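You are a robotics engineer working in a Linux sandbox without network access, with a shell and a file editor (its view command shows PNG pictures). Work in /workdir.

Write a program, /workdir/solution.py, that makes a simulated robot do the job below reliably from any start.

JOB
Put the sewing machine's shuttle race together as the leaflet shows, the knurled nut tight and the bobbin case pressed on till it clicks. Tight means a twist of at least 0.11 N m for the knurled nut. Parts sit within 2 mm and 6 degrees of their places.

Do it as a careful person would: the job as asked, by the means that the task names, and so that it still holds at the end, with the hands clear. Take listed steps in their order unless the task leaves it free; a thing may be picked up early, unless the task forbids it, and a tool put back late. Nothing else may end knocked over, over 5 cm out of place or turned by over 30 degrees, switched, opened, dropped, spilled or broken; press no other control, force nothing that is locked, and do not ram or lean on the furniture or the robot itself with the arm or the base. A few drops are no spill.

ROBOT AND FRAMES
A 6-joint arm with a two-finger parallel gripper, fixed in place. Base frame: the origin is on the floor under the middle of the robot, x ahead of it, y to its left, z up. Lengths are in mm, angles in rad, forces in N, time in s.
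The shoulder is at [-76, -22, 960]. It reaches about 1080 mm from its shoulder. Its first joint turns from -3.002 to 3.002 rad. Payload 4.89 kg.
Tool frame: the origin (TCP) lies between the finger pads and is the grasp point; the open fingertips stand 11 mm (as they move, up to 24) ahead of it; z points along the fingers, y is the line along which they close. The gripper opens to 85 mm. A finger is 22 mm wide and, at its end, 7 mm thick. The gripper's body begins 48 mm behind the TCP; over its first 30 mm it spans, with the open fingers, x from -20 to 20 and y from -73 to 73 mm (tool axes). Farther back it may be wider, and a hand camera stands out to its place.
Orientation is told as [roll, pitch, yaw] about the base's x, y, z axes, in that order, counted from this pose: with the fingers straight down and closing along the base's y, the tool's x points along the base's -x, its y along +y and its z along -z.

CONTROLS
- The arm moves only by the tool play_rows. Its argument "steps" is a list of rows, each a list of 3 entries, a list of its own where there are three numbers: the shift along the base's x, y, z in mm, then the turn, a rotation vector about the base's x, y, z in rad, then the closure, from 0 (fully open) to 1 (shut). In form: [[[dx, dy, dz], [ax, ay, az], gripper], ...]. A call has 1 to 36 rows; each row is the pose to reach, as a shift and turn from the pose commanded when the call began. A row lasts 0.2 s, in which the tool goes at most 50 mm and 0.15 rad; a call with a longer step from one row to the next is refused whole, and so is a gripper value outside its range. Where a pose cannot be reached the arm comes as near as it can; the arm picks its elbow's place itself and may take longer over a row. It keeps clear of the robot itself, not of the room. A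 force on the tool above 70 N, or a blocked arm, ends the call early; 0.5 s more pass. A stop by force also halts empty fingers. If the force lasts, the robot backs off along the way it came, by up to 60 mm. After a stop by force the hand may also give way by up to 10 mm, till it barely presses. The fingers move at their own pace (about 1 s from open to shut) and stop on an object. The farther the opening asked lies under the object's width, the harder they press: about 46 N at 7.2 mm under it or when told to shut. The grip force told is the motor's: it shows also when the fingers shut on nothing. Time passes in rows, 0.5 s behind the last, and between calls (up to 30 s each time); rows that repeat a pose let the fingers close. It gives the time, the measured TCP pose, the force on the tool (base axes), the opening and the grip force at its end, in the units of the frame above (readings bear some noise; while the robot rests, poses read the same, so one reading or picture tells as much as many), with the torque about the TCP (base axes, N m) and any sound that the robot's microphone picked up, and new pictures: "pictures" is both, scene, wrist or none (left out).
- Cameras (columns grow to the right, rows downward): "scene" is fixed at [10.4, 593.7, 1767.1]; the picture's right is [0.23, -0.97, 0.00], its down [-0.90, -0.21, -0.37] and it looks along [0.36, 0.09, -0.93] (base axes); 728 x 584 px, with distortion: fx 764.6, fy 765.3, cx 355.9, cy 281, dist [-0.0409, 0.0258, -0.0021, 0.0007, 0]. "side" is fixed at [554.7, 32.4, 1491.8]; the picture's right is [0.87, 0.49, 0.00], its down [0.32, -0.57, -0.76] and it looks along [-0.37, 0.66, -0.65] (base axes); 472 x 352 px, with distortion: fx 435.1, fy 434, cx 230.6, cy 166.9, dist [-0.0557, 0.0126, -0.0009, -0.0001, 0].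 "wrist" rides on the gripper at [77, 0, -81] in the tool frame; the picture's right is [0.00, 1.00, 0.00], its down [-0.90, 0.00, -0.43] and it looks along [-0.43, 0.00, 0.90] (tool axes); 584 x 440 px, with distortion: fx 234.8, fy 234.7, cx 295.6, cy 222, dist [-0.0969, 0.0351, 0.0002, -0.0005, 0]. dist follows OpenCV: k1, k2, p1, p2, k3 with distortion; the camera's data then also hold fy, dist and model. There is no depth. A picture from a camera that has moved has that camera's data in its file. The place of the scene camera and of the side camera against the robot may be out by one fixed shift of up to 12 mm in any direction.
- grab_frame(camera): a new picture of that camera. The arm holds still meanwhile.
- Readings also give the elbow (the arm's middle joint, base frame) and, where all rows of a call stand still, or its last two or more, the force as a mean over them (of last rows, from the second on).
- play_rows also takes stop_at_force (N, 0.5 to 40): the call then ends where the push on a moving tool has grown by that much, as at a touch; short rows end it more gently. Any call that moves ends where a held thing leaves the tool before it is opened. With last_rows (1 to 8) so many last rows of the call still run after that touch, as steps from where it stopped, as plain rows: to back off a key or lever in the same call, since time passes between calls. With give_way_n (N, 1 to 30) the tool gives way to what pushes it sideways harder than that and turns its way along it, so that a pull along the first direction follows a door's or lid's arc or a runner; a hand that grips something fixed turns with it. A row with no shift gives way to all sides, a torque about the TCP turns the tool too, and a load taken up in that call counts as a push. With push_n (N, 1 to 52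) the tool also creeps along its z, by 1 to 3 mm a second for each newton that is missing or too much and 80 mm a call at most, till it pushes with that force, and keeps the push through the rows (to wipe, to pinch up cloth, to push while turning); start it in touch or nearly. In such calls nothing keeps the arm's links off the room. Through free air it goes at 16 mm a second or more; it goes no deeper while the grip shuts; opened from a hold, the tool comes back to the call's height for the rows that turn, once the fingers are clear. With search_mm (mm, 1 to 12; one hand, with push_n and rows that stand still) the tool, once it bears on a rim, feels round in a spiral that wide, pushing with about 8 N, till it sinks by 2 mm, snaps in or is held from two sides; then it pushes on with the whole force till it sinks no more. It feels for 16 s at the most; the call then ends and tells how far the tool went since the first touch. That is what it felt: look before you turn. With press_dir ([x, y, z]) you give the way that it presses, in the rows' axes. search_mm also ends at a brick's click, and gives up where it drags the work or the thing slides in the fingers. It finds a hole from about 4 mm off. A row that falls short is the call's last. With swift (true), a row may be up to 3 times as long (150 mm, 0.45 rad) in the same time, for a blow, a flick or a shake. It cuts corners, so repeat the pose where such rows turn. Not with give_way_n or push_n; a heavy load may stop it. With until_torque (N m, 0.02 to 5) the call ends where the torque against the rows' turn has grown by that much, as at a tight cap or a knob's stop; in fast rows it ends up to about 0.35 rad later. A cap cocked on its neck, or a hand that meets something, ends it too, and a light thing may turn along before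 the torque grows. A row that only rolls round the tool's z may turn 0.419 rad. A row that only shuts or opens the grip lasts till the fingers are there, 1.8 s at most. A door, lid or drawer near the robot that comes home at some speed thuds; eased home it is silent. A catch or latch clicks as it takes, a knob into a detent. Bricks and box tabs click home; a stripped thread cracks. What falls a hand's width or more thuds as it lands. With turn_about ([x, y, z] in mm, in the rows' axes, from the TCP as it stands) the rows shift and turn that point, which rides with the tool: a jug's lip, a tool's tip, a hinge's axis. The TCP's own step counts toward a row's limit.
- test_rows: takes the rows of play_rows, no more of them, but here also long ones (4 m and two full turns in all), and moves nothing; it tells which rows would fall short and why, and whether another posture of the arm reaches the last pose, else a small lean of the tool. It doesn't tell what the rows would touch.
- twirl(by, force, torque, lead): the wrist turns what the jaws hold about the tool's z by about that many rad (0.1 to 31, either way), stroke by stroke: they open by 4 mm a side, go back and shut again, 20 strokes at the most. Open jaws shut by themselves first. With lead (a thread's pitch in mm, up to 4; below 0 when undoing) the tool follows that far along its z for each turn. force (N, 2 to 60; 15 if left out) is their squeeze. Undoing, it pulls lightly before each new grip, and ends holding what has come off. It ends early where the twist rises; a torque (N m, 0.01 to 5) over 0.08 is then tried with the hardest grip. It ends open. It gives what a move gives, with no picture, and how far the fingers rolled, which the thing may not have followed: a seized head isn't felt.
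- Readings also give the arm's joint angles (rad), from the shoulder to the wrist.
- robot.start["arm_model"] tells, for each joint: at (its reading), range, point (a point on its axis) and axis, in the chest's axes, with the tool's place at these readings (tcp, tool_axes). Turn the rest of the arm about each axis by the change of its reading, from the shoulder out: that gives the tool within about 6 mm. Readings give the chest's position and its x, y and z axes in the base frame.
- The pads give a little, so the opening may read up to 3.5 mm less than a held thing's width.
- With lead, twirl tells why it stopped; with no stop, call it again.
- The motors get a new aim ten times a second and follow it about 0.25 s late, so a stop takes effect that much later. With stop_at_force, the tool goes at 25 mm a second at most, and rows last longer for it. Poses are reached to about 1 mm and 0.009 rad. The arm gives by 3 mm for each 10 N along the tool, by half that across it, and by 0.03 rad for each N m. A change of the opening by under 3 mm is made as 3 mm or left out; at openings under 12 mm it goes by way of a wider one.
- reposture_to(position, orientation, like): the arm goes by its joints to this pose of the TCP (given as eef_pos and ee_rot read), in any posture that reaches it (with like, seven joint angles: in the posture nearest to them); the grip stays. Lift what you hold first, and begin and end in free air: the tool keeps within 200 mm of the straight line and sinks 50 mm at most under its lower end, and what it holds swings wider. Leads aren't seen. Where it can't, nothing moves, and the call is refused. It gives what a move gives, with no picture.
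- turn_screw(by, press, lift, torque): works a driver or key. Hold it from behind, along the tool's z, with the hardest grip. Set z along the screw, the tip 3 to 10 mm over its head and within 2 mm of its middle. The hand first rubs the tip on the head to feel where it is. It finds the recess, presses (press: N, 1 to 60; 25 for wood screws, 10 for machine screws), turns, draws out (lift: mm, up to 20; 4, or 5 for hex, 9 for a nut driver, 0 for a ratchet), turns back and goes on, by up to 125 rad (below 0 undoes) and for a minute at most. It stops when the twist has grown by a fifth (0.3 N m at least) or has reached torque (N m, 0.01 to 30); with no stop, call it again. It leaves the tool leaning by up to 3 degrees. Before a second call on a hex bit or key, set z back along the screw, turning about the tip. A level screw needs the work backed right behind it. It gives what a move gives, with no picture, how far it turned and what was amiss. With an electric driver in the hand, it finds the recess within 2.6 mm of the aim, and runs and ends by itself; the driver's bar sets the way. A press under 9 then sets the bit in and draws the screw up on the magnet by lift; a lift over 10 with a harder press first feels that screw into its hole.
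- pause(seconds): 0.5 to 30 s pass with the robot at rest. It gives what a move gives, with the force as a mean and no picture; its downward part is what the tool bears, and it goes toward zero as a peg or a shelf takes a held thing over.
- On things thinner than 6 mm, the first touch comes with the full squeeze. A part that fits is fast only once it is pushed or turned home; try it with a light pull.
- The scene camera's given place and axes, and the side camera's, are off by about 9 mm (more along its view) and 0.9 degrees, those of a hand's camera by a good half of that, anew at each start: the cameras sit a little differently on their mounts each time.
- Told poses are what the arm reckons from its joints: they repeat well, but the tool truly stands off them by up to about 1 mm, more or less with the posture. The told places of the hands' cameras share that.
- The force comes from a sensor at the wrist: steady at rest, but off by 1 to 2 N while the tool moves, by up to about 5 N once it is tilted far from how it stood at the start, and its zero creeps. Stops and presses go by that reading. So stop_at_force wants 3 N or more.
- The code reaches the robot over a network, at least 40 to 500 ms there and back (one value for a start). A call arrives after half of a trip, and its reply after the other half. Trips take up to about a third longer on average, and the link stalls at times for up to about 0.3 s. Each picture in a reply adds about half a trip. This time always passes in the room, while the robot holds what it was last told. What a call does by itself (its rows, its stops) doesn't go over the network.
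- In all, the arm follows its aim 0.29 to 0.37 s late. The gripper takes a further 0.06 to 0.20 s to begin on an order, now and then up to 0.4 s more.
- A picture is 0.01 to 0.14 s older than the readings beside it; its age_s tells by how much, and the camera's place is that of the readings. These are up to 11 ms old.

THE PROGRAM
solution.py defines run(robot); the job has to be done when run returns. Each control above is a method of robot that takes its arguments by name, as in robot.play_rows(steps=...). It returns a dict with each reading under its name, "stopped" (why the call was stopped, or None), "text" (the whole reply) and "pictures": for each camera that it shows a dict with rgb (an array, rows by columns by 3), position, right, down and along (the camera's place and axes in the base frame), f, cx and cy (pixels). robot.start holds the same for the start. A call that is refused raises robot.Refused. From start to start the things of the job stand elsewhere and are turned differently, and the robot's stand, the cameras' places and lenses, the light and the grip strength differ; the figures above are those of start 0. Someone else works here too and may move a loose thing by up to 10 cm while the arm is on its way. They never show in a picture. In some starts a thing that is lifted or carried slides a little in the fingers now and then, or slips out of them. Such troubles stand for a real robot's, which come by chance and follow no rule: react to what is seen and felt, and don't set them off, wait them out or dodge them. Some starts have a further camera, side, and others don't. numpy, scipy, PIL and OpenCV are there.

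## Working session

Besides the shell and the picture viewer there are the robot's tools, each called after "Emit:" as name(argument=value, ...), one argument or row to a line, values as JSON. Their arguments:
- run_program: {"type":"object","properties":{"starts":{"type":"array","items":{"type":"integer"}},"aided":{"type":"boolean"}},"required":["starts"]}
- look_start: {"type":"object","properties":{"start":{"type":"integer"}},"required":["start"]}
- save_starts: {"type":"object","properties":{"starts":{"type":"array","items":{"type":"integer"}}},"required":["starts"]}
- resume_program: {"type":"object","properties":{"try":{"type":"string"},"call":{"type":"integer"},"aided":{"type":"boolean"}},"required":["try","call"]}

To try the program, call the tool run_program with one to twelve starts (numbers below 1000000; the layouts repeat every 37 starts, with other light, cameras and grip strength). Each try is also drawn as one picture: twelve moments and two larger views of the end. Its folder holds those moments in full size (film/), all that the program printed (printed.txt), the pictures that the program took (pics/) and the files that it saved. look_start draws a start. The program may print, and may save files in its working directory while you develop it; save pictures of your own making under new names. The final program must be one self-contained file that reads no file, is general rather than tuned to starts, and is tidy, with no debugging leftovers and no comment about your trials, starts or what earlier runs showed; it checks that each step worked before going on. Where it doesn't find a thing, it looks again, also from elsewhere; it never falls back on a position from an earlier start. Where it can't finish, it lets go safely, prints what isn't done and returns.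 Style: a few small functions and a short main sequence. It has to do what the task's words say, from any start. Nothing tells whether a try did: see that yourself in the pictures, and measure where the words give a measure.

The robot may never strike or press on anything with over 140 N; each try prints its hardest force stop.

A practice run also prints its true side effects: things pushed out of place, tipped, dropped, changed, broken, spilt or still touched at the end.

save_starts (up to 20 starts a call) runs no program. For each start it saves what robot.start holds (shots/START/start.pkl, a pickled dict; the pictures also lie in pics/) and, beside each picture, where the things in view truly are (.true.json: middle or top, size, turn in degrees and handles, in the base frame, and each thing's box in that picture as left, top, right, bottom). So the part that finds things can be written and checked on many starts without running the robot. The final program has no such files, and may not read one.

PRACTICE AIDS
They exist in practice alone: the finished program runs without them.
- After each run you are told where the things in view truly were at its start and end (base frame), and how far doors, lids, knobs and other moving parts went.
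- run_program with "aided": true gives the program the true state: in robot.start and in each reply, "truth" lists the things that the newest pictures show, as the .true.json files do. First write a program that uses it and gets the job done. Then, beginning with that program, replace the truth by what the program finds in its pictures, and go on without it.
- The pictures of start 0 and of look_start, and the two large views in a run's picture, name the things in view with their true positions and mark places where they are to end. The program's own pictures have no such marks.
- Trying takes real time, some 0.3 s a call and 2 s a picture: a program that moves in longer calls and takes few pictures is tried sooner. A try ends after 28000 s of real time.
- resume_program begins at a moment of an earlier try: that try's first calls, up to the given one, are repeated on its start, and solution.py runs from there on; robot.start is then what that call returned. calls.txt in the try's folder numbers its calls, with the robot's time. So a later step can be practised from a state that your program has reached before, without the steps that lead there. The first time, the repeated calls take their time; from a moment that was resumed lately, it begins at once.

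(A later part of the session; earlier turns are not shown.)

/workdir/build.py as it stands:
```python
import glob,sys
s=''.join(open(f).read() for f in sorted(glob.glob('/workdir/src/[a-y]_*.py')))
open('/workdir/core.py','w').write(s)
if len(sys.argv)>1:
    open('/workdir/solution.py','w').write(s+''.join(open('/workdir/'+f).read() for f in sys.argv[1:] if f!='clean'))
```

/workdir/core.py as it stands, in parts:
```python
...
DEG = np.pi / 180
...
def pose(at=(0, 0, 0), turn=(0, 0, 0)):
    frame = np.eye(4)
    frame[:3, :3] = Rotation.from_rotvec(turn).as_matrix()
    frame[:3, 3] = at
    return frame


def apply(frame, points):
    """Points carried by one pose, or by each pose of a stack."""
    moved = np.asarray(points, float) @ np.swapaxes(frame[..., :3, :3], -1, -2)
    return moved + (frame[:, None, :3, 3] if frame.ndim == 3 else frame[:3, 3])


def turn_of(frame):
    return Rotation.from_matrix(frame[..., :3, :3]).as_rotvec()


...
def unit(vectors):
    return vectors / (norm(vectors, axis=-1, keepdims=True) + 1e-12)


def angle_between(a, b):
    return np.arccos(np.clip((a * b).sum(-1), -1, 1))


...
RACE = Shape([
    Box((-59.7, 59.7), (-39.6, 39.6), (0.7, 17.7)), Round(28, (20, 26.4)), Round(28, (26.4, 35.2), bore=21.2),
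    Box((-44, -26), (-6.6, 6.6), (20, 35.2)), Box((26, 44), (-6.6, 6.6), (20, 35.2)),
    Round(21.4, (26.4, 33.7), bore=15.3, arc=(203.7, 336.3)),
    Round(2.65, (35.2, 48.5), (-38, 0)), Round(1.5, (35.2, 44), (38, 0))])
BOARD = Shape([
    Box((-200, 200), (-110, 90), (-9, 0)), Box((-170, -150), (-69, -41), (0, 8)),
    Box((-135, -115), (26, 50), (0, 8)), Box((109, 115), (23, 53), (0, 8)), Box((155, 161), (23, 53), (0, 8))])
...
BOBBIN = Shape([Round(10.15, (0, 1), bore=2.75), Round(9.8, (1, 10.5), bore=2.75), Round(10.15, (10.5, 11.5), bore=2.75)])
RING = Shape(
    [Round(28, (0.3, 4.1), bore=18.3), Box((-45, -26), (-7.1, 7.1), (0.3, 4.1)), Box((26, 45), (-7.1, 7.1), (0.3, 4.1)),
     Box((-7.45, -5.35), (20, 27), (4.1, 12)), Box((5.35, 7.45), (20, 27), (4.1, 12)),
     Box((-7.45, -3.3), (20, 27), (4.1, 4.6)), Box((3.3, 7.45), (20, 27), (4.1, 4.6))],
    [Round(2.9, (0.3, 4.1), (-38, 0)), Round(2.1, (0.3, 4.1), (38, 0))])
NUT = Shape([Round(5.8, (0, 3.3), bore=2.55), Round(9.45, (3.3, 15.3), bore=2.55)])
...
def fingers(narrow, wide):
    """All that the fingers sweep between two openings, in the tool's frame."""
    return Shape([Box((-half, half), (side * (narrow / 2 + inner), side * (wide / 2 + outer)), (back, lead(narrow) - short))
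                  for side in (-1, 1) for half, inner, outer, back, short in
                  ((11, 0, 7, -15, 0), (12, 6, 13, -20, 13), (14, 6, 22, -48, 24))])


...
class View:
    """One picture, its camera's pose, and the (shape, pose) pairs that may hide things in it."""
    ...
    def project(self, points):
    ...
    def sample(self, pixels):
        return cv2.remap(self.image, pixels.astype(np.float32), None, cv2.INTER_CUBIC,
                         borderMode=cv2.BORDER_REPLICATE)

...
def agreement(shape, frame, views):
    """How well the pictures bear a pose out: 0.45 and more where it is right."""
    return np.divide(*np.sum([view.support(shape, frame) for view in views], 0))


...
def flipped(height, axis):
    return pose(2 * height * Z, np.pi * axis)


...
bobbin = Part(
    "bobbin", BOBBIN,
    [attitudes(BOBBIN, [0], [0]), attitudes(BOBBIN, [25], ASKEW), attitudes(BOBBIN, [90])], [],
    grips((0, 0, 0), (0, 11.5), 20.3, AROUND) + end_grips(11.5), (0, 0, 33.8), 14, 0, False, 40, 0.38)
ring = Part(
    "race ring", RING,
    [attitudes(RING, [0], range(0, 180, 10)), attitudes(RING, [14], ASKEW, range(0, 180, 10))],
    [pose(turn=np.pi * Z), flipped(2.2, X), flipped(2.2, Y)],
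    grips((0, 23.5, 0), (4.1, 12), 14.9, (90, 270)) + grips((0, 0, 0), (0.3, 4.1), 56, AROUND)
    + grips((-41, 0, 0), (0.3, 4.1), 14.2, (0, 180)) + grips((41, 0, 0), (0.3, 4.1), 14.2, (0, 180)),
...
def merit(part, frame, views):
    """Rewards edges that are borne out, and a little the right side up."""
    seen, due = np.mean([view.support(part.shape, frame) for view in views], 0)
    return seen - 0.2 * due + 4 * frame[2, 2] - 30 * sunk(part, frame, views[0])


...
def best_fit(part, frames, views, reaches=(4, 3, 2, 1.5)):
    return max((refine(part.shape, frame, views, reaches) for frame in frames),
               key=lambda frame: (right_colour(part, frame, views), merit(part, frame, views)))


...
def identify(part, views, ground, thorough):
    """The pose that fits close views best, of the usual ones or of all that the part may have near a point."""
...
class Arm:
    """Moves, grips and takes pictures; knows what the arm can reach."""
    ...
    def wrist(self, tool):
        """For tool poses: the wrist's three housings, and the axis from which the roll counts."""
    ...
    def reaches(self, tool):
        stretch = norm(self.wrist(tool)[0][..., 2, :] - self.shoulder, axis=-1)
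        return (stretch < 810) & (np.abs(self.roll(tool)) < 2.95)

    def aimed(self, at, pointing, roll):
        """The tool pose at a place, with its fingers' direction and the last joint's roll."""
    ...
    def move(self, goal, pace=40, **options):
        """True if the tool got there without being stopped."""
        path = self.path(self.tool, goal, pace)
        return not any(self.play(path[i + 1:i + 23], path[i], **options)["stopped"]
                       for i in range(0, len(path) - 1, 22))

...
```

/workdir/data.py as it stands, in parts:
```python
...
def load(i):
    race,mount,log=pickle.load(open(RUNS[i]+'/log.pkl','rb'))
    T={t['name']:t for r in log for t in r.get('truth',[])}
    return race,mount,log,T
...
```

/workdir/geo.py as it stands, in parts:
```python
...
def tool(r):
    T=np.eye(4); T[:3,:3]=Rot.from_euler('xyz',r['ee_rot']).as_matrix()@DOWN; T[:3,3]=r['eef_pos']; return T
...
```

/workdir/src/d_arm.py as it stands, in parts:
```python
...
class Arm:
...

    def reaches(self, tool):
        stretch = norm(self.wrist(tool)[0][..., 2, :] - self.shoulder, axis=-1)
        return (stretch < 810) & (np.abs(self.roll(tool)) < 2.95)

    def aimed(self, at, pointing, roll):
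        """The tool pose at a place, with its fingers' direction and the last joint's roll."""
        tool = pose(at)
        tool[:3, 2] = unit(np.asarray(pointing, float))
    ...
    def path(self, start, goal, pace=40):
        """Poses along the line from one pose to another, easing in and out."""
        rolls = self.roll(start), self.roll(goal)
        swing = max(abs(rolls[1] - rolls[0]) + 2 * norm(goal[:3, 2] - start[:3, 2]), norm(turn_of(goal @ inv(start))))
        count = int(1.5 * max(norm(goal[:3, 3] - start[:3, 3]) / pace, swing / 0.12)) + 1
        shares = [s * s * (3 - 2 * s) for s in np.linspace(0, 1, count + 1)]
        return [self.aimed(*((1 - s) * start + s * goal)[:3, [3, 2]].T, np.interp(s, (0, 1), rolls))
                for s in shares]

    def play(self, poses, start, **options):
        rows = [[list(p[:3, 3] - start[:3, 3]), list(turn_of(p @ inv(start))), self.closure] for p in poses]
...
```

Emit:
resume_program(
  try="runs/013_start54",
  call=579,
)

```text
start 54: the program ran to its end; ended at 1716 s after 5 calls; force stops 2, the hardest at 170 N; side effects: pressed on sewing table with the arm or base; picture: runs/014_start54/film.png
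truly, at the start (base frame, mm): shuttle hook middle [399.0, 626.0, 777.0], turned -98.0 degrees; orange bobbin middle [378.0, 690.0, 781.0], turned -45.0 degrees; race ring middle [612.0, 670.0, 770.0], turned -41.0 degrees; knurled nut middle [533.0, 468.0, 775.0], turned 177.0 degrees; bobbin case middle [407.0, 795.0, 777.0], turned 21.0 degrees
truly, at the end (base frame, mm): shuttle hook middle [486.0, 657.0, 803.0], turned -43.0 degrees; orange bobbin middle [483.0, 654.0, 806.0], turned -63.0 degrees; race ring middle [484.0, 654.0, 809.0], turned -45.0 degrees; knurled nut middle [409.0, 747.0, 775.0], turned -151.0 degrees; bobbin case middle [405.0, 795.0, 777.0], turned 21.0 degrees; left table drawer middle [397.0, 751.0, 666.0], slid to 0.0 (shut 0.0, open 240.0); shuttle race block middle [484.0, 654.0, 792.0], turned -45.0 degrees; shuttle race work board middle [477.0, 647.0, 768.0], turned -45.0 degrees; shuttle race leaflet middle [593.0, 891.0, 891.0], turned -45.0 degrees; table leaf middle [721.0, 1006.0, 749.0], turned to -0.0 degrees (shut 0.0, open 119.0)
truly, parts that move: left table drawer slides from 0 (shut) to 240 (open) mm: 0 at the start, 0 to 0 on the way, 0 at the end; table leaf turns from 0 (shut) to 119 (open) degrees: -0 at the start, -0 to -0 on the way, -0 at the end
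start {'eef_pos': [346.1, 748.4, 808.8], 'ee_rot': [-0.007, 1.135, 2.875], 'wrist_force': [1.6, -0.2, -2.7], 'width': 29.2, 'joint angles': [1.312, 1.119, 0.0, 1.094, 2.213, 2.705, -1.567], 'elbow': [151.2, 370.9, 1146.1], 'stopped': None}
clock: 1708.5
eef_pos: [346.1, 748.4, 808.8]
ee_rot: [-0.007, 1.135, 2.875]
wrist_force: [1.6, -0.2, -2.7]
moment: [-0.13, -0.21, 0.0]
width: 29.2
grip_force: 0.1
joint angles: [1.312, 1.119, 0.0, 1.094, 2.213, 2.705, -1.567]
elbow: [151.2, 370.9, 1146.1]
joints allow a turn about the tool's z of: [4.538, -1.396]
chest position: [0.1, 0.1, 959.9]
chest axes: [[1.0, 0.0, 0.0], [0.0, 1.0, 0.0], [0.0, 0.0, 1.0]]
stops so far: 1, the hardest at 70 N
every row is in reach
40 {'eef_pos': [346.2, 748.4, 808.8], 'ee_rot': [-0.007, 1.134, 2.876], 'wrist_force': [1.9, -0.2, -2.5], 'width': 40.5, 'joint angles': [1.312, 1.119, 0.0, 1.094, 2.213, 2.705, -1.567], 'elbow': [151.2, 370.9, 1146.1], 'stopped': None}
50 {'eef_pos': [345.5, 749.1, 809.0], 'ee_rot': [-0.007, 1.135, 2.875], 'wrist_force': [2.0, -0.2, -2.4], 'width': 50.3, 'joint angles': [1.312, 1.121, 0.0, 1.089, 2.208, 2.705, -1.566], 'elbow': [151.0, 372.0, 1145.1], 'stopped': None}
60 {'eef_pos': [345.5, 749.1, 809.0], 'ee_rot': [-0.007, 1.135, 2.875], 'wrist_force': [1.7, -0.2, -2.5], 'width': 60.5, 'joint angles': [1.312, 1.121, 0.0, 1.089, 2.208, 2.705, -1.566], 'elbow': [151.0, 372.0, 1145.1], 'stopped': None}
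70 {'eef_pos': [395.2, 772.0, 801.6], 'ee_rot': [-1.049, 1.299, 1.761], 'wrist_force': [68.3, -16.2, 9.5], 'width': 68.0, 'joint angles': [1.288, 1.328, 0.0, 0.794, 1.885, 3.004, -1.094], 'elbow': [168.9, 398.0, 1062.0], 'stopped': 'stopped in row 3: the force on the tool passed its limit at 170 N (the readings are from after the stop); the commanded pose is now the measured one'}
clock: 1716.3
eef_pos: [395.2, 772.0, 801.6]
ee_rot: [-1.049, 1.299, 1.761]
wrist_force: [68.3, -16.2, 9.5]
mean force: [4.35, 2.1, -21.93]
moment: [1.63, -1.83, 1.96]
width: 68.0
grip_force: 0.0
joint angles: [1.288, 1.328, 0.0, 0.794, 1.885, 3.004, -1.094]
elbow: [168.9, 398.0, 1062.0]
joints allow a turn about the tool's z of: [1.92, -1.571]
chest position: [-0.2, -1.2, 960.1]
chest axes: [[1.0, -0.0001, 0.0002], [0.0001, 1.0, 0.0011], [-0.0002, -0.0011, 1.0]]
stops so far: 2, the hardest at 170 N
stopped in row 3: the force on the tool passed its limit at 170 N (the readings are from after the stop); the commanded pose is now the measured one
```

```bash
cd /workdir && cat > dev_crash.py <<'E'


def run(robot):
    arm = Arm(robot)
    out = unit((arm.tool[:3, 3] - arm.shoulder) * (1, 1, 0))
    for radius, height in ((620, 820), (800, 820)):
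        at = arm.shoulder * (1, 1, 0) + radius * out + height * Z
        arm.move(arm.aimed(at, -Z, 0))
        side = np.cross(Z, out); side = pose(turn=-np.arcsin(134 / radius) * Z)[:3, :3] @ side; ahead = np.cross(side, Z)
        for lateral, inward in ((-.55, 0), (-.55, .65), (-.55, -.6), (-.7, 0), (-.7, .5), (-.7, -.5), (-.8, 0), (-.8, .4), (-.88, 0), (0, .9), (-.3, .85), (.5, .75), (.85, 0)):
            pointing = lateral * side - inward * ahead - np.sqrt(1 - lateral ** 2 - inward ** 2) * Z
            res = ''
            for roll in np.arange(-2.8, 2.9, 0.4):
                goal = arm.aimed(at, pointing, roll)
                if not arm.reaches(goal): res += '-'; continue
                path = arm.path(arm.tool, goal, 400)
                path = [path[i] for i in np.unique(np.linspace(1, len(path) - 1, min(12, len(path) - 1)).astype(int))]
                rows = [[list(p[:3, 3] - arm.tool[:3, 3]), list(turn_of(p @ inv(arm.tool))), 0.0] for p in path]
                try: text = robot.test_rows(steps=rows)['text']
                except robot.Refused as e: text = 'R ' + str(e)
                res += '.' if text.startswith('every') else 'X'
                if res[-1] == 'X' and res.count('X') == 1: why = text[:170]
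            h = arm.wrist(goal)[0]
            print(radius, lateral, inward, 'z.side %.2f' % (pointing @ unit(h[1] - h[2])), res, why if 'X' in res else '')
E
python3 build.py dev_crash.py
```

```text
(no output)
```

Emit:
run_program(
  starts=[0],
)

```text
start 0: the program ran to its end; ended at 93 s after 302 calls; force stops 0; side effects: none; picture: runs/015_start0/film.png
truly, at the start (base frame, mm): shuttle hook middle [374.0, 773.0, 783.0], turned 126.0 degrees; orange bobbin middle [308.0, 689.0, 781.0], turned -45.0 degrees; race ring middle [540.0, 619.0, 778.0], turned -144.0 degrees; knurled nut middle [363.0, 605.0, 775.0], turned 165.0 degrees; bobbin case middle [222.0, 703.0, 776.0], turned -147.0 degrees
truly, at the end (base frame, mm): shuttle hook middle [374.0, 773.0, 783.0], turned 126.0 degrees; orange bobbin middle [308.0, 689.0, 781.0], turned -45.0 degrees; race ring middle [540.0, 619.0, 778.0], turned -144.0 degrees; knurled nut middle [363.0, 605.0, 775.0], turned 165.0 degrees; bobbin case middle [222.0, 703.0, 776.0], turned -147.0 degrees
12: joint 6 at its end (1 is at the shoulder); short by 2.0 mm and 0.332 rad; another posture of the arm reaches the last pose)
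620 -0.7 0.5 z.side -0.57 X.............. would fall short: row 11, 12 (row 11: joint 6 at its end (1 is at the shoulder); short by 2.0 mm and 0.471 rad; another posture of the arm reaches the last pose)
620 -0.7 -0.5 z.side -0.82 ............... 
620 -0.8 0 z.side -0.76 X.............. would fall short: row 11, 12 (row 11: joint 6 at its end (1 is at the shoulder); short by 1.0 mm and 0.367 rad; another posture of the arm reaches the last pose)
620 -0.8 0.4 z.side -0.67 X.............. would fall short: row 11, 12 (row 11: joint 6 at its end (1 is at the shoulder); short by 1.0 mm and 0.436 rad; another posture of the arm reaches the last pose)
620 -0.88 0 z.side -0.83 X.............. would fall short: row 11, 12 (row 11: joint 6 at its end (1 is at the shoulder); short by 2.0 mm and 0.332 rad; another posture of the arm reaches the last pose)
620 0 0.9 z.side -0.00 ............... 
620 -0.3 0.85 z.side -0.22 ............... 
620 0.5 0.75 z.side 0.38 ..............X would fall short: row 12 (row 12: joint 6 at its end (1 is at the shoulder); short by 2.0 mm and 0.471 rad; another posture of the arm reaches the last pose)
620 0.85 0 z.side 0.80 ..............X would fall short: row 11, 12 (row 11: joint 6 at its end (1 is at the shoulder); short by 2.0 mm and 0.349 rad; another posture of the arm reaches the last pose)
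800 -0.55 0 z.side -0.54 ............... 
800 -0.55 0.65 z.side -0.46 --------------- 
800 -0.55 -0.6 z.side -0.66 ............... 
800 -0.7 0 z.side -0.68 ............... 
800 -0.7 0.5 z.side -0.60 --------------- 
800 -0.7 -0.5 z.side -0.80 ............... 
800 -0.8 0 z.side -0.78 X.............. would fall short: row 12 (row 12: joint 3 at its end (1 is at the shoulder); short by 2.0 mm and 5.358 rad; another posture of the arm reaches the last pose)
800 -0.8 0.4 z.side -0.70 --------------- 
800 -0.88 0 z.side -0.85 XX............. would fall short: row 11, 12 (row 11: joint 3 at its end (1 is at the shoulder); short by 1.0 mm and 5.445 rad; another posture of the arm reaches the last pose)
800 0 0.9 z.side -0.00 --------------- 
800 -0.3 0.85 z.side -0.24 --------------- 
800 0.5 0.75 z.side 0.40 --------------- 
800 0.85 0 z.side 0.82 ..............X would fall short: row 11, 12 (row 11: joint 6 at its end (1 is at the shoulder); short by 2.0 mm and 0.332 rad; another posture of the arm reaches the last pose)
```

```bash
cd /workdir && cat > dev_crash.py <<'E'


def run(robot):
    arm = Arm(robot)
    out = unit((arm.tool[:3, 3] - arm.shoulder) * (1, 1, 0))
    at = arm.shoulder * (1, 1, 0) + 700 * out + 820 * Z
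    last = {}
    read = arm.read
    def spy(r):
        last['j'] = r['joint angles']; return read(r)
    arm.read = spy
    arm.move(arm.aimed(at, -Z, 0))
    sign = 1
    for lateral, inward in ((-.55, 0), (-.55, .65), (-.55, -.6), (0, .9), (0, -.9), (.8, 0), (.9, 0), (-.65, 0), (-.65, .6), (-.65, -.55), (-.72, 0), (-.72, .5), (-.72, -.5), (-.78, 0), (-.78, .4), (-.78, -.4), (-.84, 0), (-.88, 0), (-.91, 0)):
        pointing = -Z
        for _ in range(6):
            h = arm.wrist(arm.aimed(at, pointing, 0))[0]; side = unit(h[1] - h[2]); ahead = np.cross(side, Z)
            pointing = lateral * side - inward * ahead - np.sqrt(1 - lateral ** 2 - inward ** 2) * Z
        res = []
        for roll in sign * np.arange(-2.8, 2.9, 0.8):
            goal = arm.aimed(at, pointing, roll)
            if not arm.reaches(goal): res.append('-'); continue
            ok = arm.move(goal)
            err = inv(goal) @ arm.tool
            bad = not ok or norm(err[:3, 3]) > 4 or norm(turn_of(err)) > 0.04 or abs(last['j'][6] - roll) > 0.1
            res.append('X' if bad else '.')
            if bad:
                print(lateral, inward, ''.join(res), 'roll %.1f' % roll, ok, np.round(err[:3, 3]), last['j']); return
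        sign = -sign
        print(lateral, inward, ''.join(res), last['j'])
E
python3 build.py dev_crash.py
```

```text
(no output)
```

Emit:
run_program(
  starts=[0],
  aided=true,
)

```text
start 0: the program ran to its end; ended at 447 s after 134 calls; force stops 0; side effects: none; picture: runs/016_start0/film.png
truly, at the start (base frame, mm): shuttle hook middle [374.0, 773.0, 783.0], turned 126.0 degrees; orange bobbin middle [308.0, 689.0, 781.0], turned -45.0 degrees; race ring middle [540.0, 619.0, 778.0], turned -144.0 degrees; knurled nut middle [363.0, 605.0, 775.0], turned 165.0 degrees; bobbin case middle [222.0, 703.0, 776.0], turned -147.0 degrees
truly, at the end (base frame, mm): shuttle hook middle [374.0, 773.0, 783.0], turned 126.0 degrees; orange bobbin middle [308.0, 689.0, 781.0], turned -45.0 degrees; race ring middle [540.0, 619.0, 778.0], turned -144.0 degrees; knurled nut middle [363.0, 605.0, 775.0], turned 165.0 degrees; bobbin case middle [222.0, 703.0, 776.0], turned -147.0 degrees
-0.55 0 ........ [1.96, 0.763, 0.0, 1.482, 2.243, 2.155, 2.803]
-0.55 0.65 ........ [1.96, 1.279, 0.0, 0.438, 0.822, 2.154, -2.798]
-0.55 -0.6 ........ [1.958, 0.843, 0.0, 1.859, 3.506, 2.149, 2.8]
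0 0.9 -------- [1.958, 0.843, 0.0, 1.859, 3.506, 2.149, 2.8]
0 -0.9 ........ [1.768, 0.918, 0.0, 1.997, 4.032, 1.569, 2.803]
0.8 0 ........ [1.473, 0.728, 0.0, 1.77, 2.501, 0.642, -2.801]
0.9 0 ........ [1.435, 0.787, 0.0, 1.81, 2.606, 0.452, 2.81]
-0.65 0 ........ [1.993, 0.791, 0.0, 1.487, 2.272, 2.274, -2.798]
-0.65 0.6 ........ [1.993, 1.241, 0.0, 0.552, 0.88, 2.274, 2.801]
-0.65 -0.55 ........ [1.995, 0.887, 0.0, 1.81, 3.503, 2.279, -2.798]
-0.72 0 ........ [2.019, 0.812, 0.0, 1.497, 2.311, 2.375, 2.8]
-0.72 0.5 ........ [2.019, 1.121, 0.0, 0.808, 1.122, 2.377, -2.8]
-0.72 -0.5 ........ [2.019, 0.92, 0.0, 1.772, 3.494, 2.377, 2.798]
-0.78 0 ........ [2.039, 0.838, 0.0, 1.504, 2.342, 2.464, -2.803]
-0.78 0.4 ........ [2.039, 1.042, 0.0, 0.99, 1.337, 2.464, 2.798]
-0.78 -0.4 ........ [2.04, 0.922, 0.0, 1.728, 3.348, 2.468, -2.803]
-0.84 0 .X roll -2.0 True [-0. -0.  0.] [2.059, 0.871, 0.0, 1.504, 2.374, 2.567, -2.539]
```

```bash
cd /workdir && python3 - <<'E'
import re
p='src/d_arm.py'; s=open(p).read()
s=s.replace('''    def reaches(self, tool):
        stretch = norm(self.wrist(tool)[0][..., 2, :] - self.shoulder, axis=-1)
        return (stretch < 810) & (np.abs(self.roll(tool)) < 2.95)
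''','''    def reaches(self, tool):
        """Whether poses are in reach, without the hand folding back toward the forearm."""
        housings = self.wrist(tool)[0]
        stretch = norm(housings[..., 2, :] - self.shoulder, axis=-1)
        folded = (unit(housings[..., 2, :] - housings[..., 1, :]) * tool[..., :3, 2]).sum(-1)
        return (stretch < 810) & (np.abs(self.roll(tool)) < 2.95) & (-0.88 < folded) & (folded < 0.72)
''')
s=s.replace('''        shares = [s * s * (3 - 2 * s) for s in np.linspace(0, 1, count + 1)]
        return [self.aimed(*((1 - s) * start + s * goal)[:3, [3, 2]].T, np.interp(s, (0, 1), rolls))
                for s in shares]
''','''        shares = [s * s * (3 - 2 * s) for s in np.linspace(0, 1, count + 1)]
        blends = [(1 - s) * start + s * goal for s in shares]
        return [self.aimed(blend[:3, 3], (*blend[:2, 2], -np.sqrt(1 - blend[:2, 2] @ blend[:2, 2])),
                           np.interp(s, (0, 1), rolls)) for s, blend in zip(shares, blends)]
''')
open(p,'w').write(s)
E
python3 build.py; cat > t41.py <<'E'
from data import *
import re,sys
out=[]
for d in sorted(glob.glob('runs/01[023]_*')):
    race,mount,pics=pickle.load(open(d+'/pics.pkl','rb'))
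    for l in open(d+'/log.txt'):
        m=re.search(r' p(\d+) t\d+\] inspect knurled nut @\((\S+) (\S+) (\S+) \|.*\) (\S+)  TRUE mid\((\S+) (\S+) (\S+)\) yaw \S+ tilt (\d+)',l)
        if not m: continue
        k=int(m[1]); got=np.array([float(m[i]) for i in (2,3,4)]); true=np.array([float(m[i]) for i in (6,7,8)])
        if norm((got-true)[:2])>12: continue
        ps=pics[k-3:k]
        out.append((d,k,mount,ps[-1]['race'],[dict(pictures=p['pictures'],tool=p['tool'],width=p['width']) for p in ps],true,int(m[9])))
pickle.dump(out,open('nutset.pkl','wb')); print(len(out),[o[-1] for o in out])
E
OMP_NUM_THREADS=1 python3 t41.py
```

```text
70 [0, 0, 0, 0, 0, 90, 90, 0, 0, 0, 0, 0, 0, 0, 0, 0, 0, 0, 0, 0, 0, 0, 0, 0, 0, 0, 0, 0, 0, 0, 0, 0, 0, 0, 0, 90, 90, 90, 0, 0, 0, 0, 0, 0, 0, 0, 180, 180, 90, 90, 0, 180, 0, 0, 0, 0, 0, 180, 180, 180, 180, 180, 180, 180, 180, 180, 180, 180, 180, 90]
```

```bash
cd /workdir && cat > t42.py <<'E'
from data import *
import sys
S=pickle.load(open('nutset.pkl','rb'))
def mk(o):
    d,k,mount,race,ps,true,tilt=o
    scr=[(RACE,race),(RING,race@pose(ring.seat)),(BOBBIN,race@pose(bobbin.seat)),(BOARD,race)]
    return [View(p['pictures']['wrist'],mount,[(fingers(p['width'],p['width']),p['tool'])]+scr) for p in ps]
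def ripple(frame,views):
    rings=np.array([[(r*np.cos(a),r*np.sin(a),15.3) for r in np.arange(3.8,8,0.6)] for a in np.arange(0,6.2,0.35)])
    res=[]
    for v in views:
        if unit(v.eye-frame[:3,3])@frame[:3,2]>0.4:
            sh=v.sample(v.project(apply(frame,rings)))
            res.append(np.mean(norm(np.ptp(sh,axis=1),axis=1))/np.mean(norm(sh,axis=2)))
    return res
if __name__=='__main__':
  for o in S[int(sys.argv[1])::2]:
    d,k,mount,race,ps,true,tilt=o; views=mk(o)
    g=apply(race,(*true[:2],28*(abs(true[:2])<(55,35)).all()))
    f=identify(nut,views,g,False)
    t=best_fit(nut,[f@flipped(9.3,X)],views,(2.5,1.5,1.5))
    s=f'{d[5:]} p{k} true {tilt} z{true[2]}'
    for fr in (f,t):
        s+=' || tilt %.0f z %.1f ag %.2f merit %.0f rip %s'%(angle_between(fr[:3,2],Z)/DEG,apply(inv(race),apply(fr,NUT.middle))[2],agreement(NUT,fr,views),merit(nut,fr,views),np.round(ripple(fr,views),2))
    print(s,flush=True)
E
(OMP_NUM_THREADS=1 python3 t42.py 0 > o0.txt & OMP_NUM_THREADS=1 python3 t42.py 1 > o1.txt; wait); sort o0.txt o1.txt
```

```text
010_start1 p60 true 0 z8.3 || tilt 0 z 8.0 ag 0.58 merit 68 rip [0.06 0.05 0.04] || tilt 178 z 11.1 ag 0.34 merit 29 rip []
010_start1 p65 true 0 z8.3 || tilt 0 z 8.3 ag 0.56 merit 65 rip [0.04 0.06 0.06] || tilt 177 z 11.5 ag 0.34 merit 30 rip []
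010_start1 p74 true 0 z49.3 || tilt 0 z 49.4 ag 0.47 merit 53 rip [0.06 0.05 0.06] || tilt 177 z 52.5 ag 0.28 merit 17 rip []
010_start13 p51 true 0 z7.1 || tilt 0 z 8.2 ag 0.55 merit 59 rip [0.06 0.06 0.05] || tilt 179 z 11.5 ag 0.33 merit 25 rip []
010_start13 p78 true 0 z48.1 || tilt 0 z 39.6 ag 0.48 merit 48 rip [0.06 0.03 0.04] || tilt 175 z 42.9 ag 0.34 merit 26 rip []
010_start15 p58 true 90 z0.8 || tilt 90 z -0.3 ag 0.47 merit 45 rip [0.08] || tilt 88 z 0.0 ag 0.37 merit 28 rip [0.51]
010_start15 p63 true 90 z0.8 || tilt 85 z 1.0 ag 0.41 merit 36 rip [] || tilt 97 z 1.9 ag 0.35 merit 26 rip []
010_start15 p69 true 0 z8.8 || tilt 0 z 8.5 ag 0.53 merit 61 rip [0.05 0.04 0.05] || tilt 177 z 11.4 ag 0.33 merit 28 rip []
010_start15 p78 true 0 z49.8 || tilt 0 z 49.7 ag 0.52 merit 65 rip [0.04 0.05 0.04] || tilt 177 z 52.7 ag 0.33 merit 31 rip []
010_start18 p57 true 0 z7.8 || tilt 0 z 7.8 ag 0.53 merit 59 rip [0.05 0.05 0.08] || tilt 175 z 10.8 ag 0.38 merit 37 rip []
010_start18 p67 true 0 z48.8 || tilt 7 z 49.2 ag 0.49 merit 56 rip [0.05 0.05 0.06] || tilt 172 z 52.4 ag 0.30 merit 21 rip []
010_start2 p56 true 0 z8.0 || tilt 0 z 8.6 ag 0.60 merit 68 rip [0.06 0.04 0.04] || tilt 177 z 11.7 ag 0.39 merit 38 rip []
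010_start2 p83 true 0 z49.0 || tilt 0 z 49.5 ag 0.52 merit 60 rip [0.06 0.05 0.06] || tilt 179 z 52.8 ag 0.34 merit 31 rip []
010_start21 p61 true 0 z-1.0 || tilt 0 z -0.5 ag 0.47 merit 51 rip [0.05 0.03 0.03] || tilt 179 z 2.0 ag 0.30 merit 19 rip []
010_start21 p71 true 0 z49.0 || tilt 6 z 50.2 ag 0.51 merit 66 rip [0.04 0.04 0.06] || tilt 173 z 53.5 ag 0.31 merit 24 rip []
010_start24 p56 true 0 z7.0 || tilt 0 z 8.8 ag 0.49 merit 56 rip [0.04 0.06 0.06] || tilt 178 z 12.1 ag 0.30 merit 20 rip []
010_start24 p83 true 0 z48.0 || tilt 7 z 38.9 ag 0.49 merit 54 rip [0.04 0.02 0.03] || tilt 174 z 42.3 ag 0.33 merit 28 rip []
010_start28 p52 true 0 z-1.2 || tilt 0 z -1.2 ag 0.45 merit 46 rip [0.04 0.04 0.05] || tilt 178 z 1.9 ag 0.29 merit 18 rip []
010_start28 p62 true 0 z48.8 || tilt 0 z 49.1 ag 0.47 merit 56 rip [0.06 0.06 0.06] || tilt 177 z 52.4 ag 0.30 merit 23 rip []
010_start31 p64 true 0 z8.2 || tilt 0 z 8.6 ag 0.57 merit 65 rip [0.04 0.04 0.05] || tilt 177 z 11.8 ag 0.35 merit 30 rip []
010_start31 p73 true 0 z49.2 || tilt 0 z 48.9 ag 0.47 merit 52 rip [0.07 0.04 0.05] || tilt 177 z 52.0 ag 0.30 merit 21 rip []
010_start5 p65 true 0 z-1.8 || tilt 0 z -0.3 ag 0.40 merit 36 rip [0.05 0.04 0.04] || tilt 177 z 2.3 ag 0.26 merit 9 rip []
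010_start5 p92 true 0 z48.2 || tilt 8 z 39.6 ag 0.44 merit 37 rip [0.05 0.04 0.05] || tilt 174 z 43.3 ag 0.31 merit 6 rip []
012_start41 p61 true 0 z-0.7 || tilt 0 z -0.8 ag 0.49 merit 52 rip [0.04 0.03 0.04] || tilt 180 z 1.6 ag 0.34 merit 27 rip []
012_start41 p70 true 0 z49.3 || tilt 9 z 37.9 ag 0.46 merit 50 rip [0.02 0.05 0.05] || tilt 172 z 41.0 ag 0.29 merit 18 rip []
012_start43 p61 true 0 z8.0 || tilt 0 z 7.9 ag 0.56 merit 63 rip [0.06 0.05 0.05] || tilt 177 z 11.2 ag 0.37 merit 35 rip []
012_start43 p91 true 0 z49.0 || tilt 0 z 49.1 ag 0.52 merit 62 rip [0.04 0.06 0.06] || tilt 177 z 52.4 ag 0.34 merit 30 rip []
012_start44 p113 true 0 z48.1 || tilt 180 z 47.6 ag 0.27 merit 11 rip [] || tilt 2 z 44.0 ag 0.34 merit -33 rip [0.38 0.31 0.03]
012_start44 p82 true 0 z7.1 || tilt 0 z 8.3 ag 0.48 merit 50 rip [0.06 0.05 0.05] || tilt 178 z 10.5 ag 0.33 merit 25 rip []
012_start45 p51 true 0 z-1.1 || tilt 0 z -0.7 ag 0.45 merit 44 rip [0.04 0.05 0.05] || tilt 177 z 2.2 ag 0.30 merit 19 rip []
012_start45 p78 true 0 z48.9 || tilt 17 z 36.2 ag 0.49 merit 9 rip [0.1  0.04 0.03] || tilt 162 z 39.2 ag 0.31 merit -7 rip []
012_start46 p51 true 0 z7.8 || tilt 0 z 8.4 ag 0.58 merit 67 rip [0.07 0.06 0.06] || tilt 175 z 11.9 ag 0.35 merit 29 rip []
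012_start46 p81 true 0 z48.8 || tilt 7 z 39.3 ag 0.44 merit 38 rip [0.05 0.05 0.04] || tilt 172 z 42.9 ag 0.31 merit 12 rip []
012_start48 p60 true 0 z7.8 || tilt 0 z 8.3 ag 0.57 merit 71 rip [0.06 0.04 0.04] || tilt 178 z 11.4 ag 0.36 merit 35 rip []
012_start48 p69 true 0 z48.8 || tilt 0 z 49.5 ag 0.47 merit 58 rip [0.05 0.05 0.04] || tilt 178 z 52.7 ag 0.28 merit 19 rip []
012_start49 p52 true 90 z-0.5 || tilt 89 z 2.6 ag 0.45 merit 37 rip [] || tilt 91 z 2.6 ag 0.39 merit 26 rip [0.34]
012_start49 p56 true 90 z-0.5 || tilt 87 z 0.7 ag 0.44 merit 34 rip [] || tilt 95 z 0.0 ag 0.40 merit 27 rip []
012_start49 p62 true 90 z8.5 || tilt 92 z 8.9 ag 0.50 merit 49 rip [] || tilt 85 z 9.3 ag 0.43 merit 38 rip [0.3]
012_start49 p68 true 0 z7.5 || tilt 0 z 7.7 ag 0.55 merit 59 rip [0.04 0.05 0.06] || tilt 178 z 10.3 ag 0.39 merit 38 rip []
012_start49 p99 true 0 z48.5 || tilt 0 z 49.6 ag 0.53 merit 61 rip [0.05 0.04 0.06] || tilt 178 z 52.8 ag 0.36 merit 35 rip []
012_start51 p71 true 0 z8.0 || tilt 0 z 8.6 ag 0.56 merit 70 rip [0.06 0.05 0.04] || tilt 178 z 12.0 ag 0.33 merit 30 rip []
012_start51 p81 true 0 z49.0 || tilt 0 z 49.5 ag 0.46 merit 57 rip [0.06 0.05 0.05] || tilt 179 z 52.8 ag 0.27 merit 15 rip []
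012_start53 p51 true 0 z-1.6 || tilt 0 z -0.0 ag 0.49 merit 52 rip [0.05 0.03 0.04] || tilt 178 z 3.6 ag 0.30 merit 19 rip []
012_start53 p60 true 0 z48.4 || tilt 7 z 38.3 ag 0.53 merit 64 rip [0.02 0.06 0.1 ] || tilt 173 z 42.2 ag 0.35 merit 34 rip []
012_start53 p81 true 0 z48.4 || tilt 0 z 49.1 ag 0.53 merit 67 rip [0.04 0.04 0.05] || tilt 178 z 52.3 ag 0.32 merit 28 rip []
012_start54 p107 true 90 z9.3 || tilt 87 z 9.4 ag 0.50 merit 51 rip [] || tilt 93 z 9.6 ag 0.39 merit 34 rip []
012_start54 p112 true 90 z9.3 || tilt 93 z 9.4 ag 0.46 merit 45 rip [] || tilt 86 z 9.0 ag 0.39 merit 32 rip [0.18 0.31]
012_start54 p118 true 0 z8.3 || tilt 0 z 8.5 ag 0.55 merit 63 rip [0.05 0.04 0.05] || tilt 176 z 11.4 ag 0.38 merit 38 rip []
012_start54 p127 true 180 z28.3 || tilt 173 z 27.4 ag 0.49 merit 59 rip [] || tilt 6 z 24.7 ag 0.47 merit 44 rip [0.25 0.29 0.35]
012_start54 p52 true 0 z8.3 || tilt 0 z 8.5 ag 0.55 merit 62 rip [0.04 0.05 0.05] || tilt 175 z 11.6 ag 0.36 merit 32 rip []
012_start54 p66 true 180 z8.3 || tilt 180 z 8.3 ag 0.48 merit 60 rip [] || tilt 2 z 5.5 ag 0.56 merit 37 rip [0.27 0.29 0.22]
012_start54 p93 true 180 z8.3 || tilt 180 z 8.5 ag 0.49 merit 62 rip [] || tilt 4 z 5.4 ag 0.55 merit 29 rip [0.21 0.31 0.27]
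012_start56 p68 true 0 z8.3 || tilt 0 z 8.1 ag 0.58 merit 64 rip [0.05 0.05 0.06] || tilt 179 z 11.1 ag 0.38 merit 37 rip []
012_start56 p77 true 0 z49.3 || tilt 0 z 49.4 ag 0.51 merit 58 rip [0.05 0.04 0.05] || tilt 179 z 52.6 ag 0.30 merit 19 rip []
012_start57 p51 true 0 z-1.7 || tilt 0 z -0.1 ag 0.47 merit 49 rip [0.04 0.05 0.05] || tilt 179 z 3.3 ag 0.28 merit 14 rip []
012_start57 p56 true 0 z-1.7 || tilt 0 z -0.8 ag 0.45 merit 45 rip [0.04 0.05 0.05] || tilt 176 z 2.0 ag 0.30 merit 18 rip []
012_start57 p86 true 0 z48.3 || tilt 0 z 39.9 ag 0.46 merit 48 rip [0.04 0.03 0.02] || tilt 177 z 43.4 ag 0.33 merit 27 rip []
013_start54 p12 true 180 z30.5 || tilt 0 z 23.7 ag 0.56 merit 55 rip [0.23 0.25 0.23] || tilt 179 z 27.0 ag 0.45 merit 51 rip []
013_start54 p20 true 180 z51.5 || tilt 180 z 47.3 ag 0.42 merit 50 rip [] || tilt 1 z 43.8 ag 0.44 merit 34 rip [0.4  0.3  0.25]
013_start54 p24 true 180 z51.5 || tilt 173 z 47.0 ag 0.43 merit 53 rip [] || tilt 7 z 44.3 ag 0.45 merit 38 rip [0.33 0.33 0.3 ]
013_start54 p28 true 180 z51.5 || tilt 180 z 47.1 ag 0.39 merit 41 rip [] || tilt 3 z 43.5 ag 0.43 merit 36 rip [0.41 0.33 0.25]
013_start54 p32 true 180 z51.5 || tilt 180 z 46.8 ag 0.46 merit 55 rip [] || tilt 1 z 43.4 ag 0.48 merit 50 rip [0.43 0.32 0.27]
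013_start54 p36 true 180 z51.5 || tilt 0 z 45.0 ag 0.47 merit 51 rip [0.32 0.32 0.26] || tilt 178 z 48.1 ag 0.42 merit 51 rip []
013_start54 p40 true 180 z51.5 || tilt 0 z 44.9 ag 0.49 merit 55 rip [0.25 0.31 0.33] || tilt 179 z 48.0 ag 0.43 merit 53 rip []
013_start54 p44 true 180 z51.5 || tilt 180 z 47.3 ag 0.47 merit 63 rip [] || tilt 1 z 44.0 ag 0.51 merit 47 rip [0.26 0.33 0.36]
013_start54 p48 true 180 z51.5 || tilt 180 z 47.4 ag 0.42 merit 50 rip [] || tilt 1 z 44.3 ag 0.45 merit 41 rip [0.37 0.34 0.25]
013_start54 p52 true 180 z51.5 || tilt 0 z 44.8 ag 0.48 merit 54 rip [0.34 0.31 0.24] || tilt 179 z 47.9 ag 0.42 merit 50 rip []
013_start54 p57 true 180 z51.5 || tilt 180 z 47.3 ag 0.43 merit 53 rip [] || tilt 1 z 44.2 ag 0.45 merit 40 rip [0.28 0.34 0.39]
013_start54 p63 true 90 z11.5 || tilt 159 z 9.1 ag 0.23 merit 4 rip [] || tilt 22 z 6.1 ag 0.29 merit -26 rip [0.17 0.22 0.17]
013_start54 p9 true 180 z30.5 || tilt 180 z 27.8 ag 0.46 merit 51 rip [] || tilt 3 z 24.6 ag 0.51 merit 53 rip [0.25 0.29 0.28]
```

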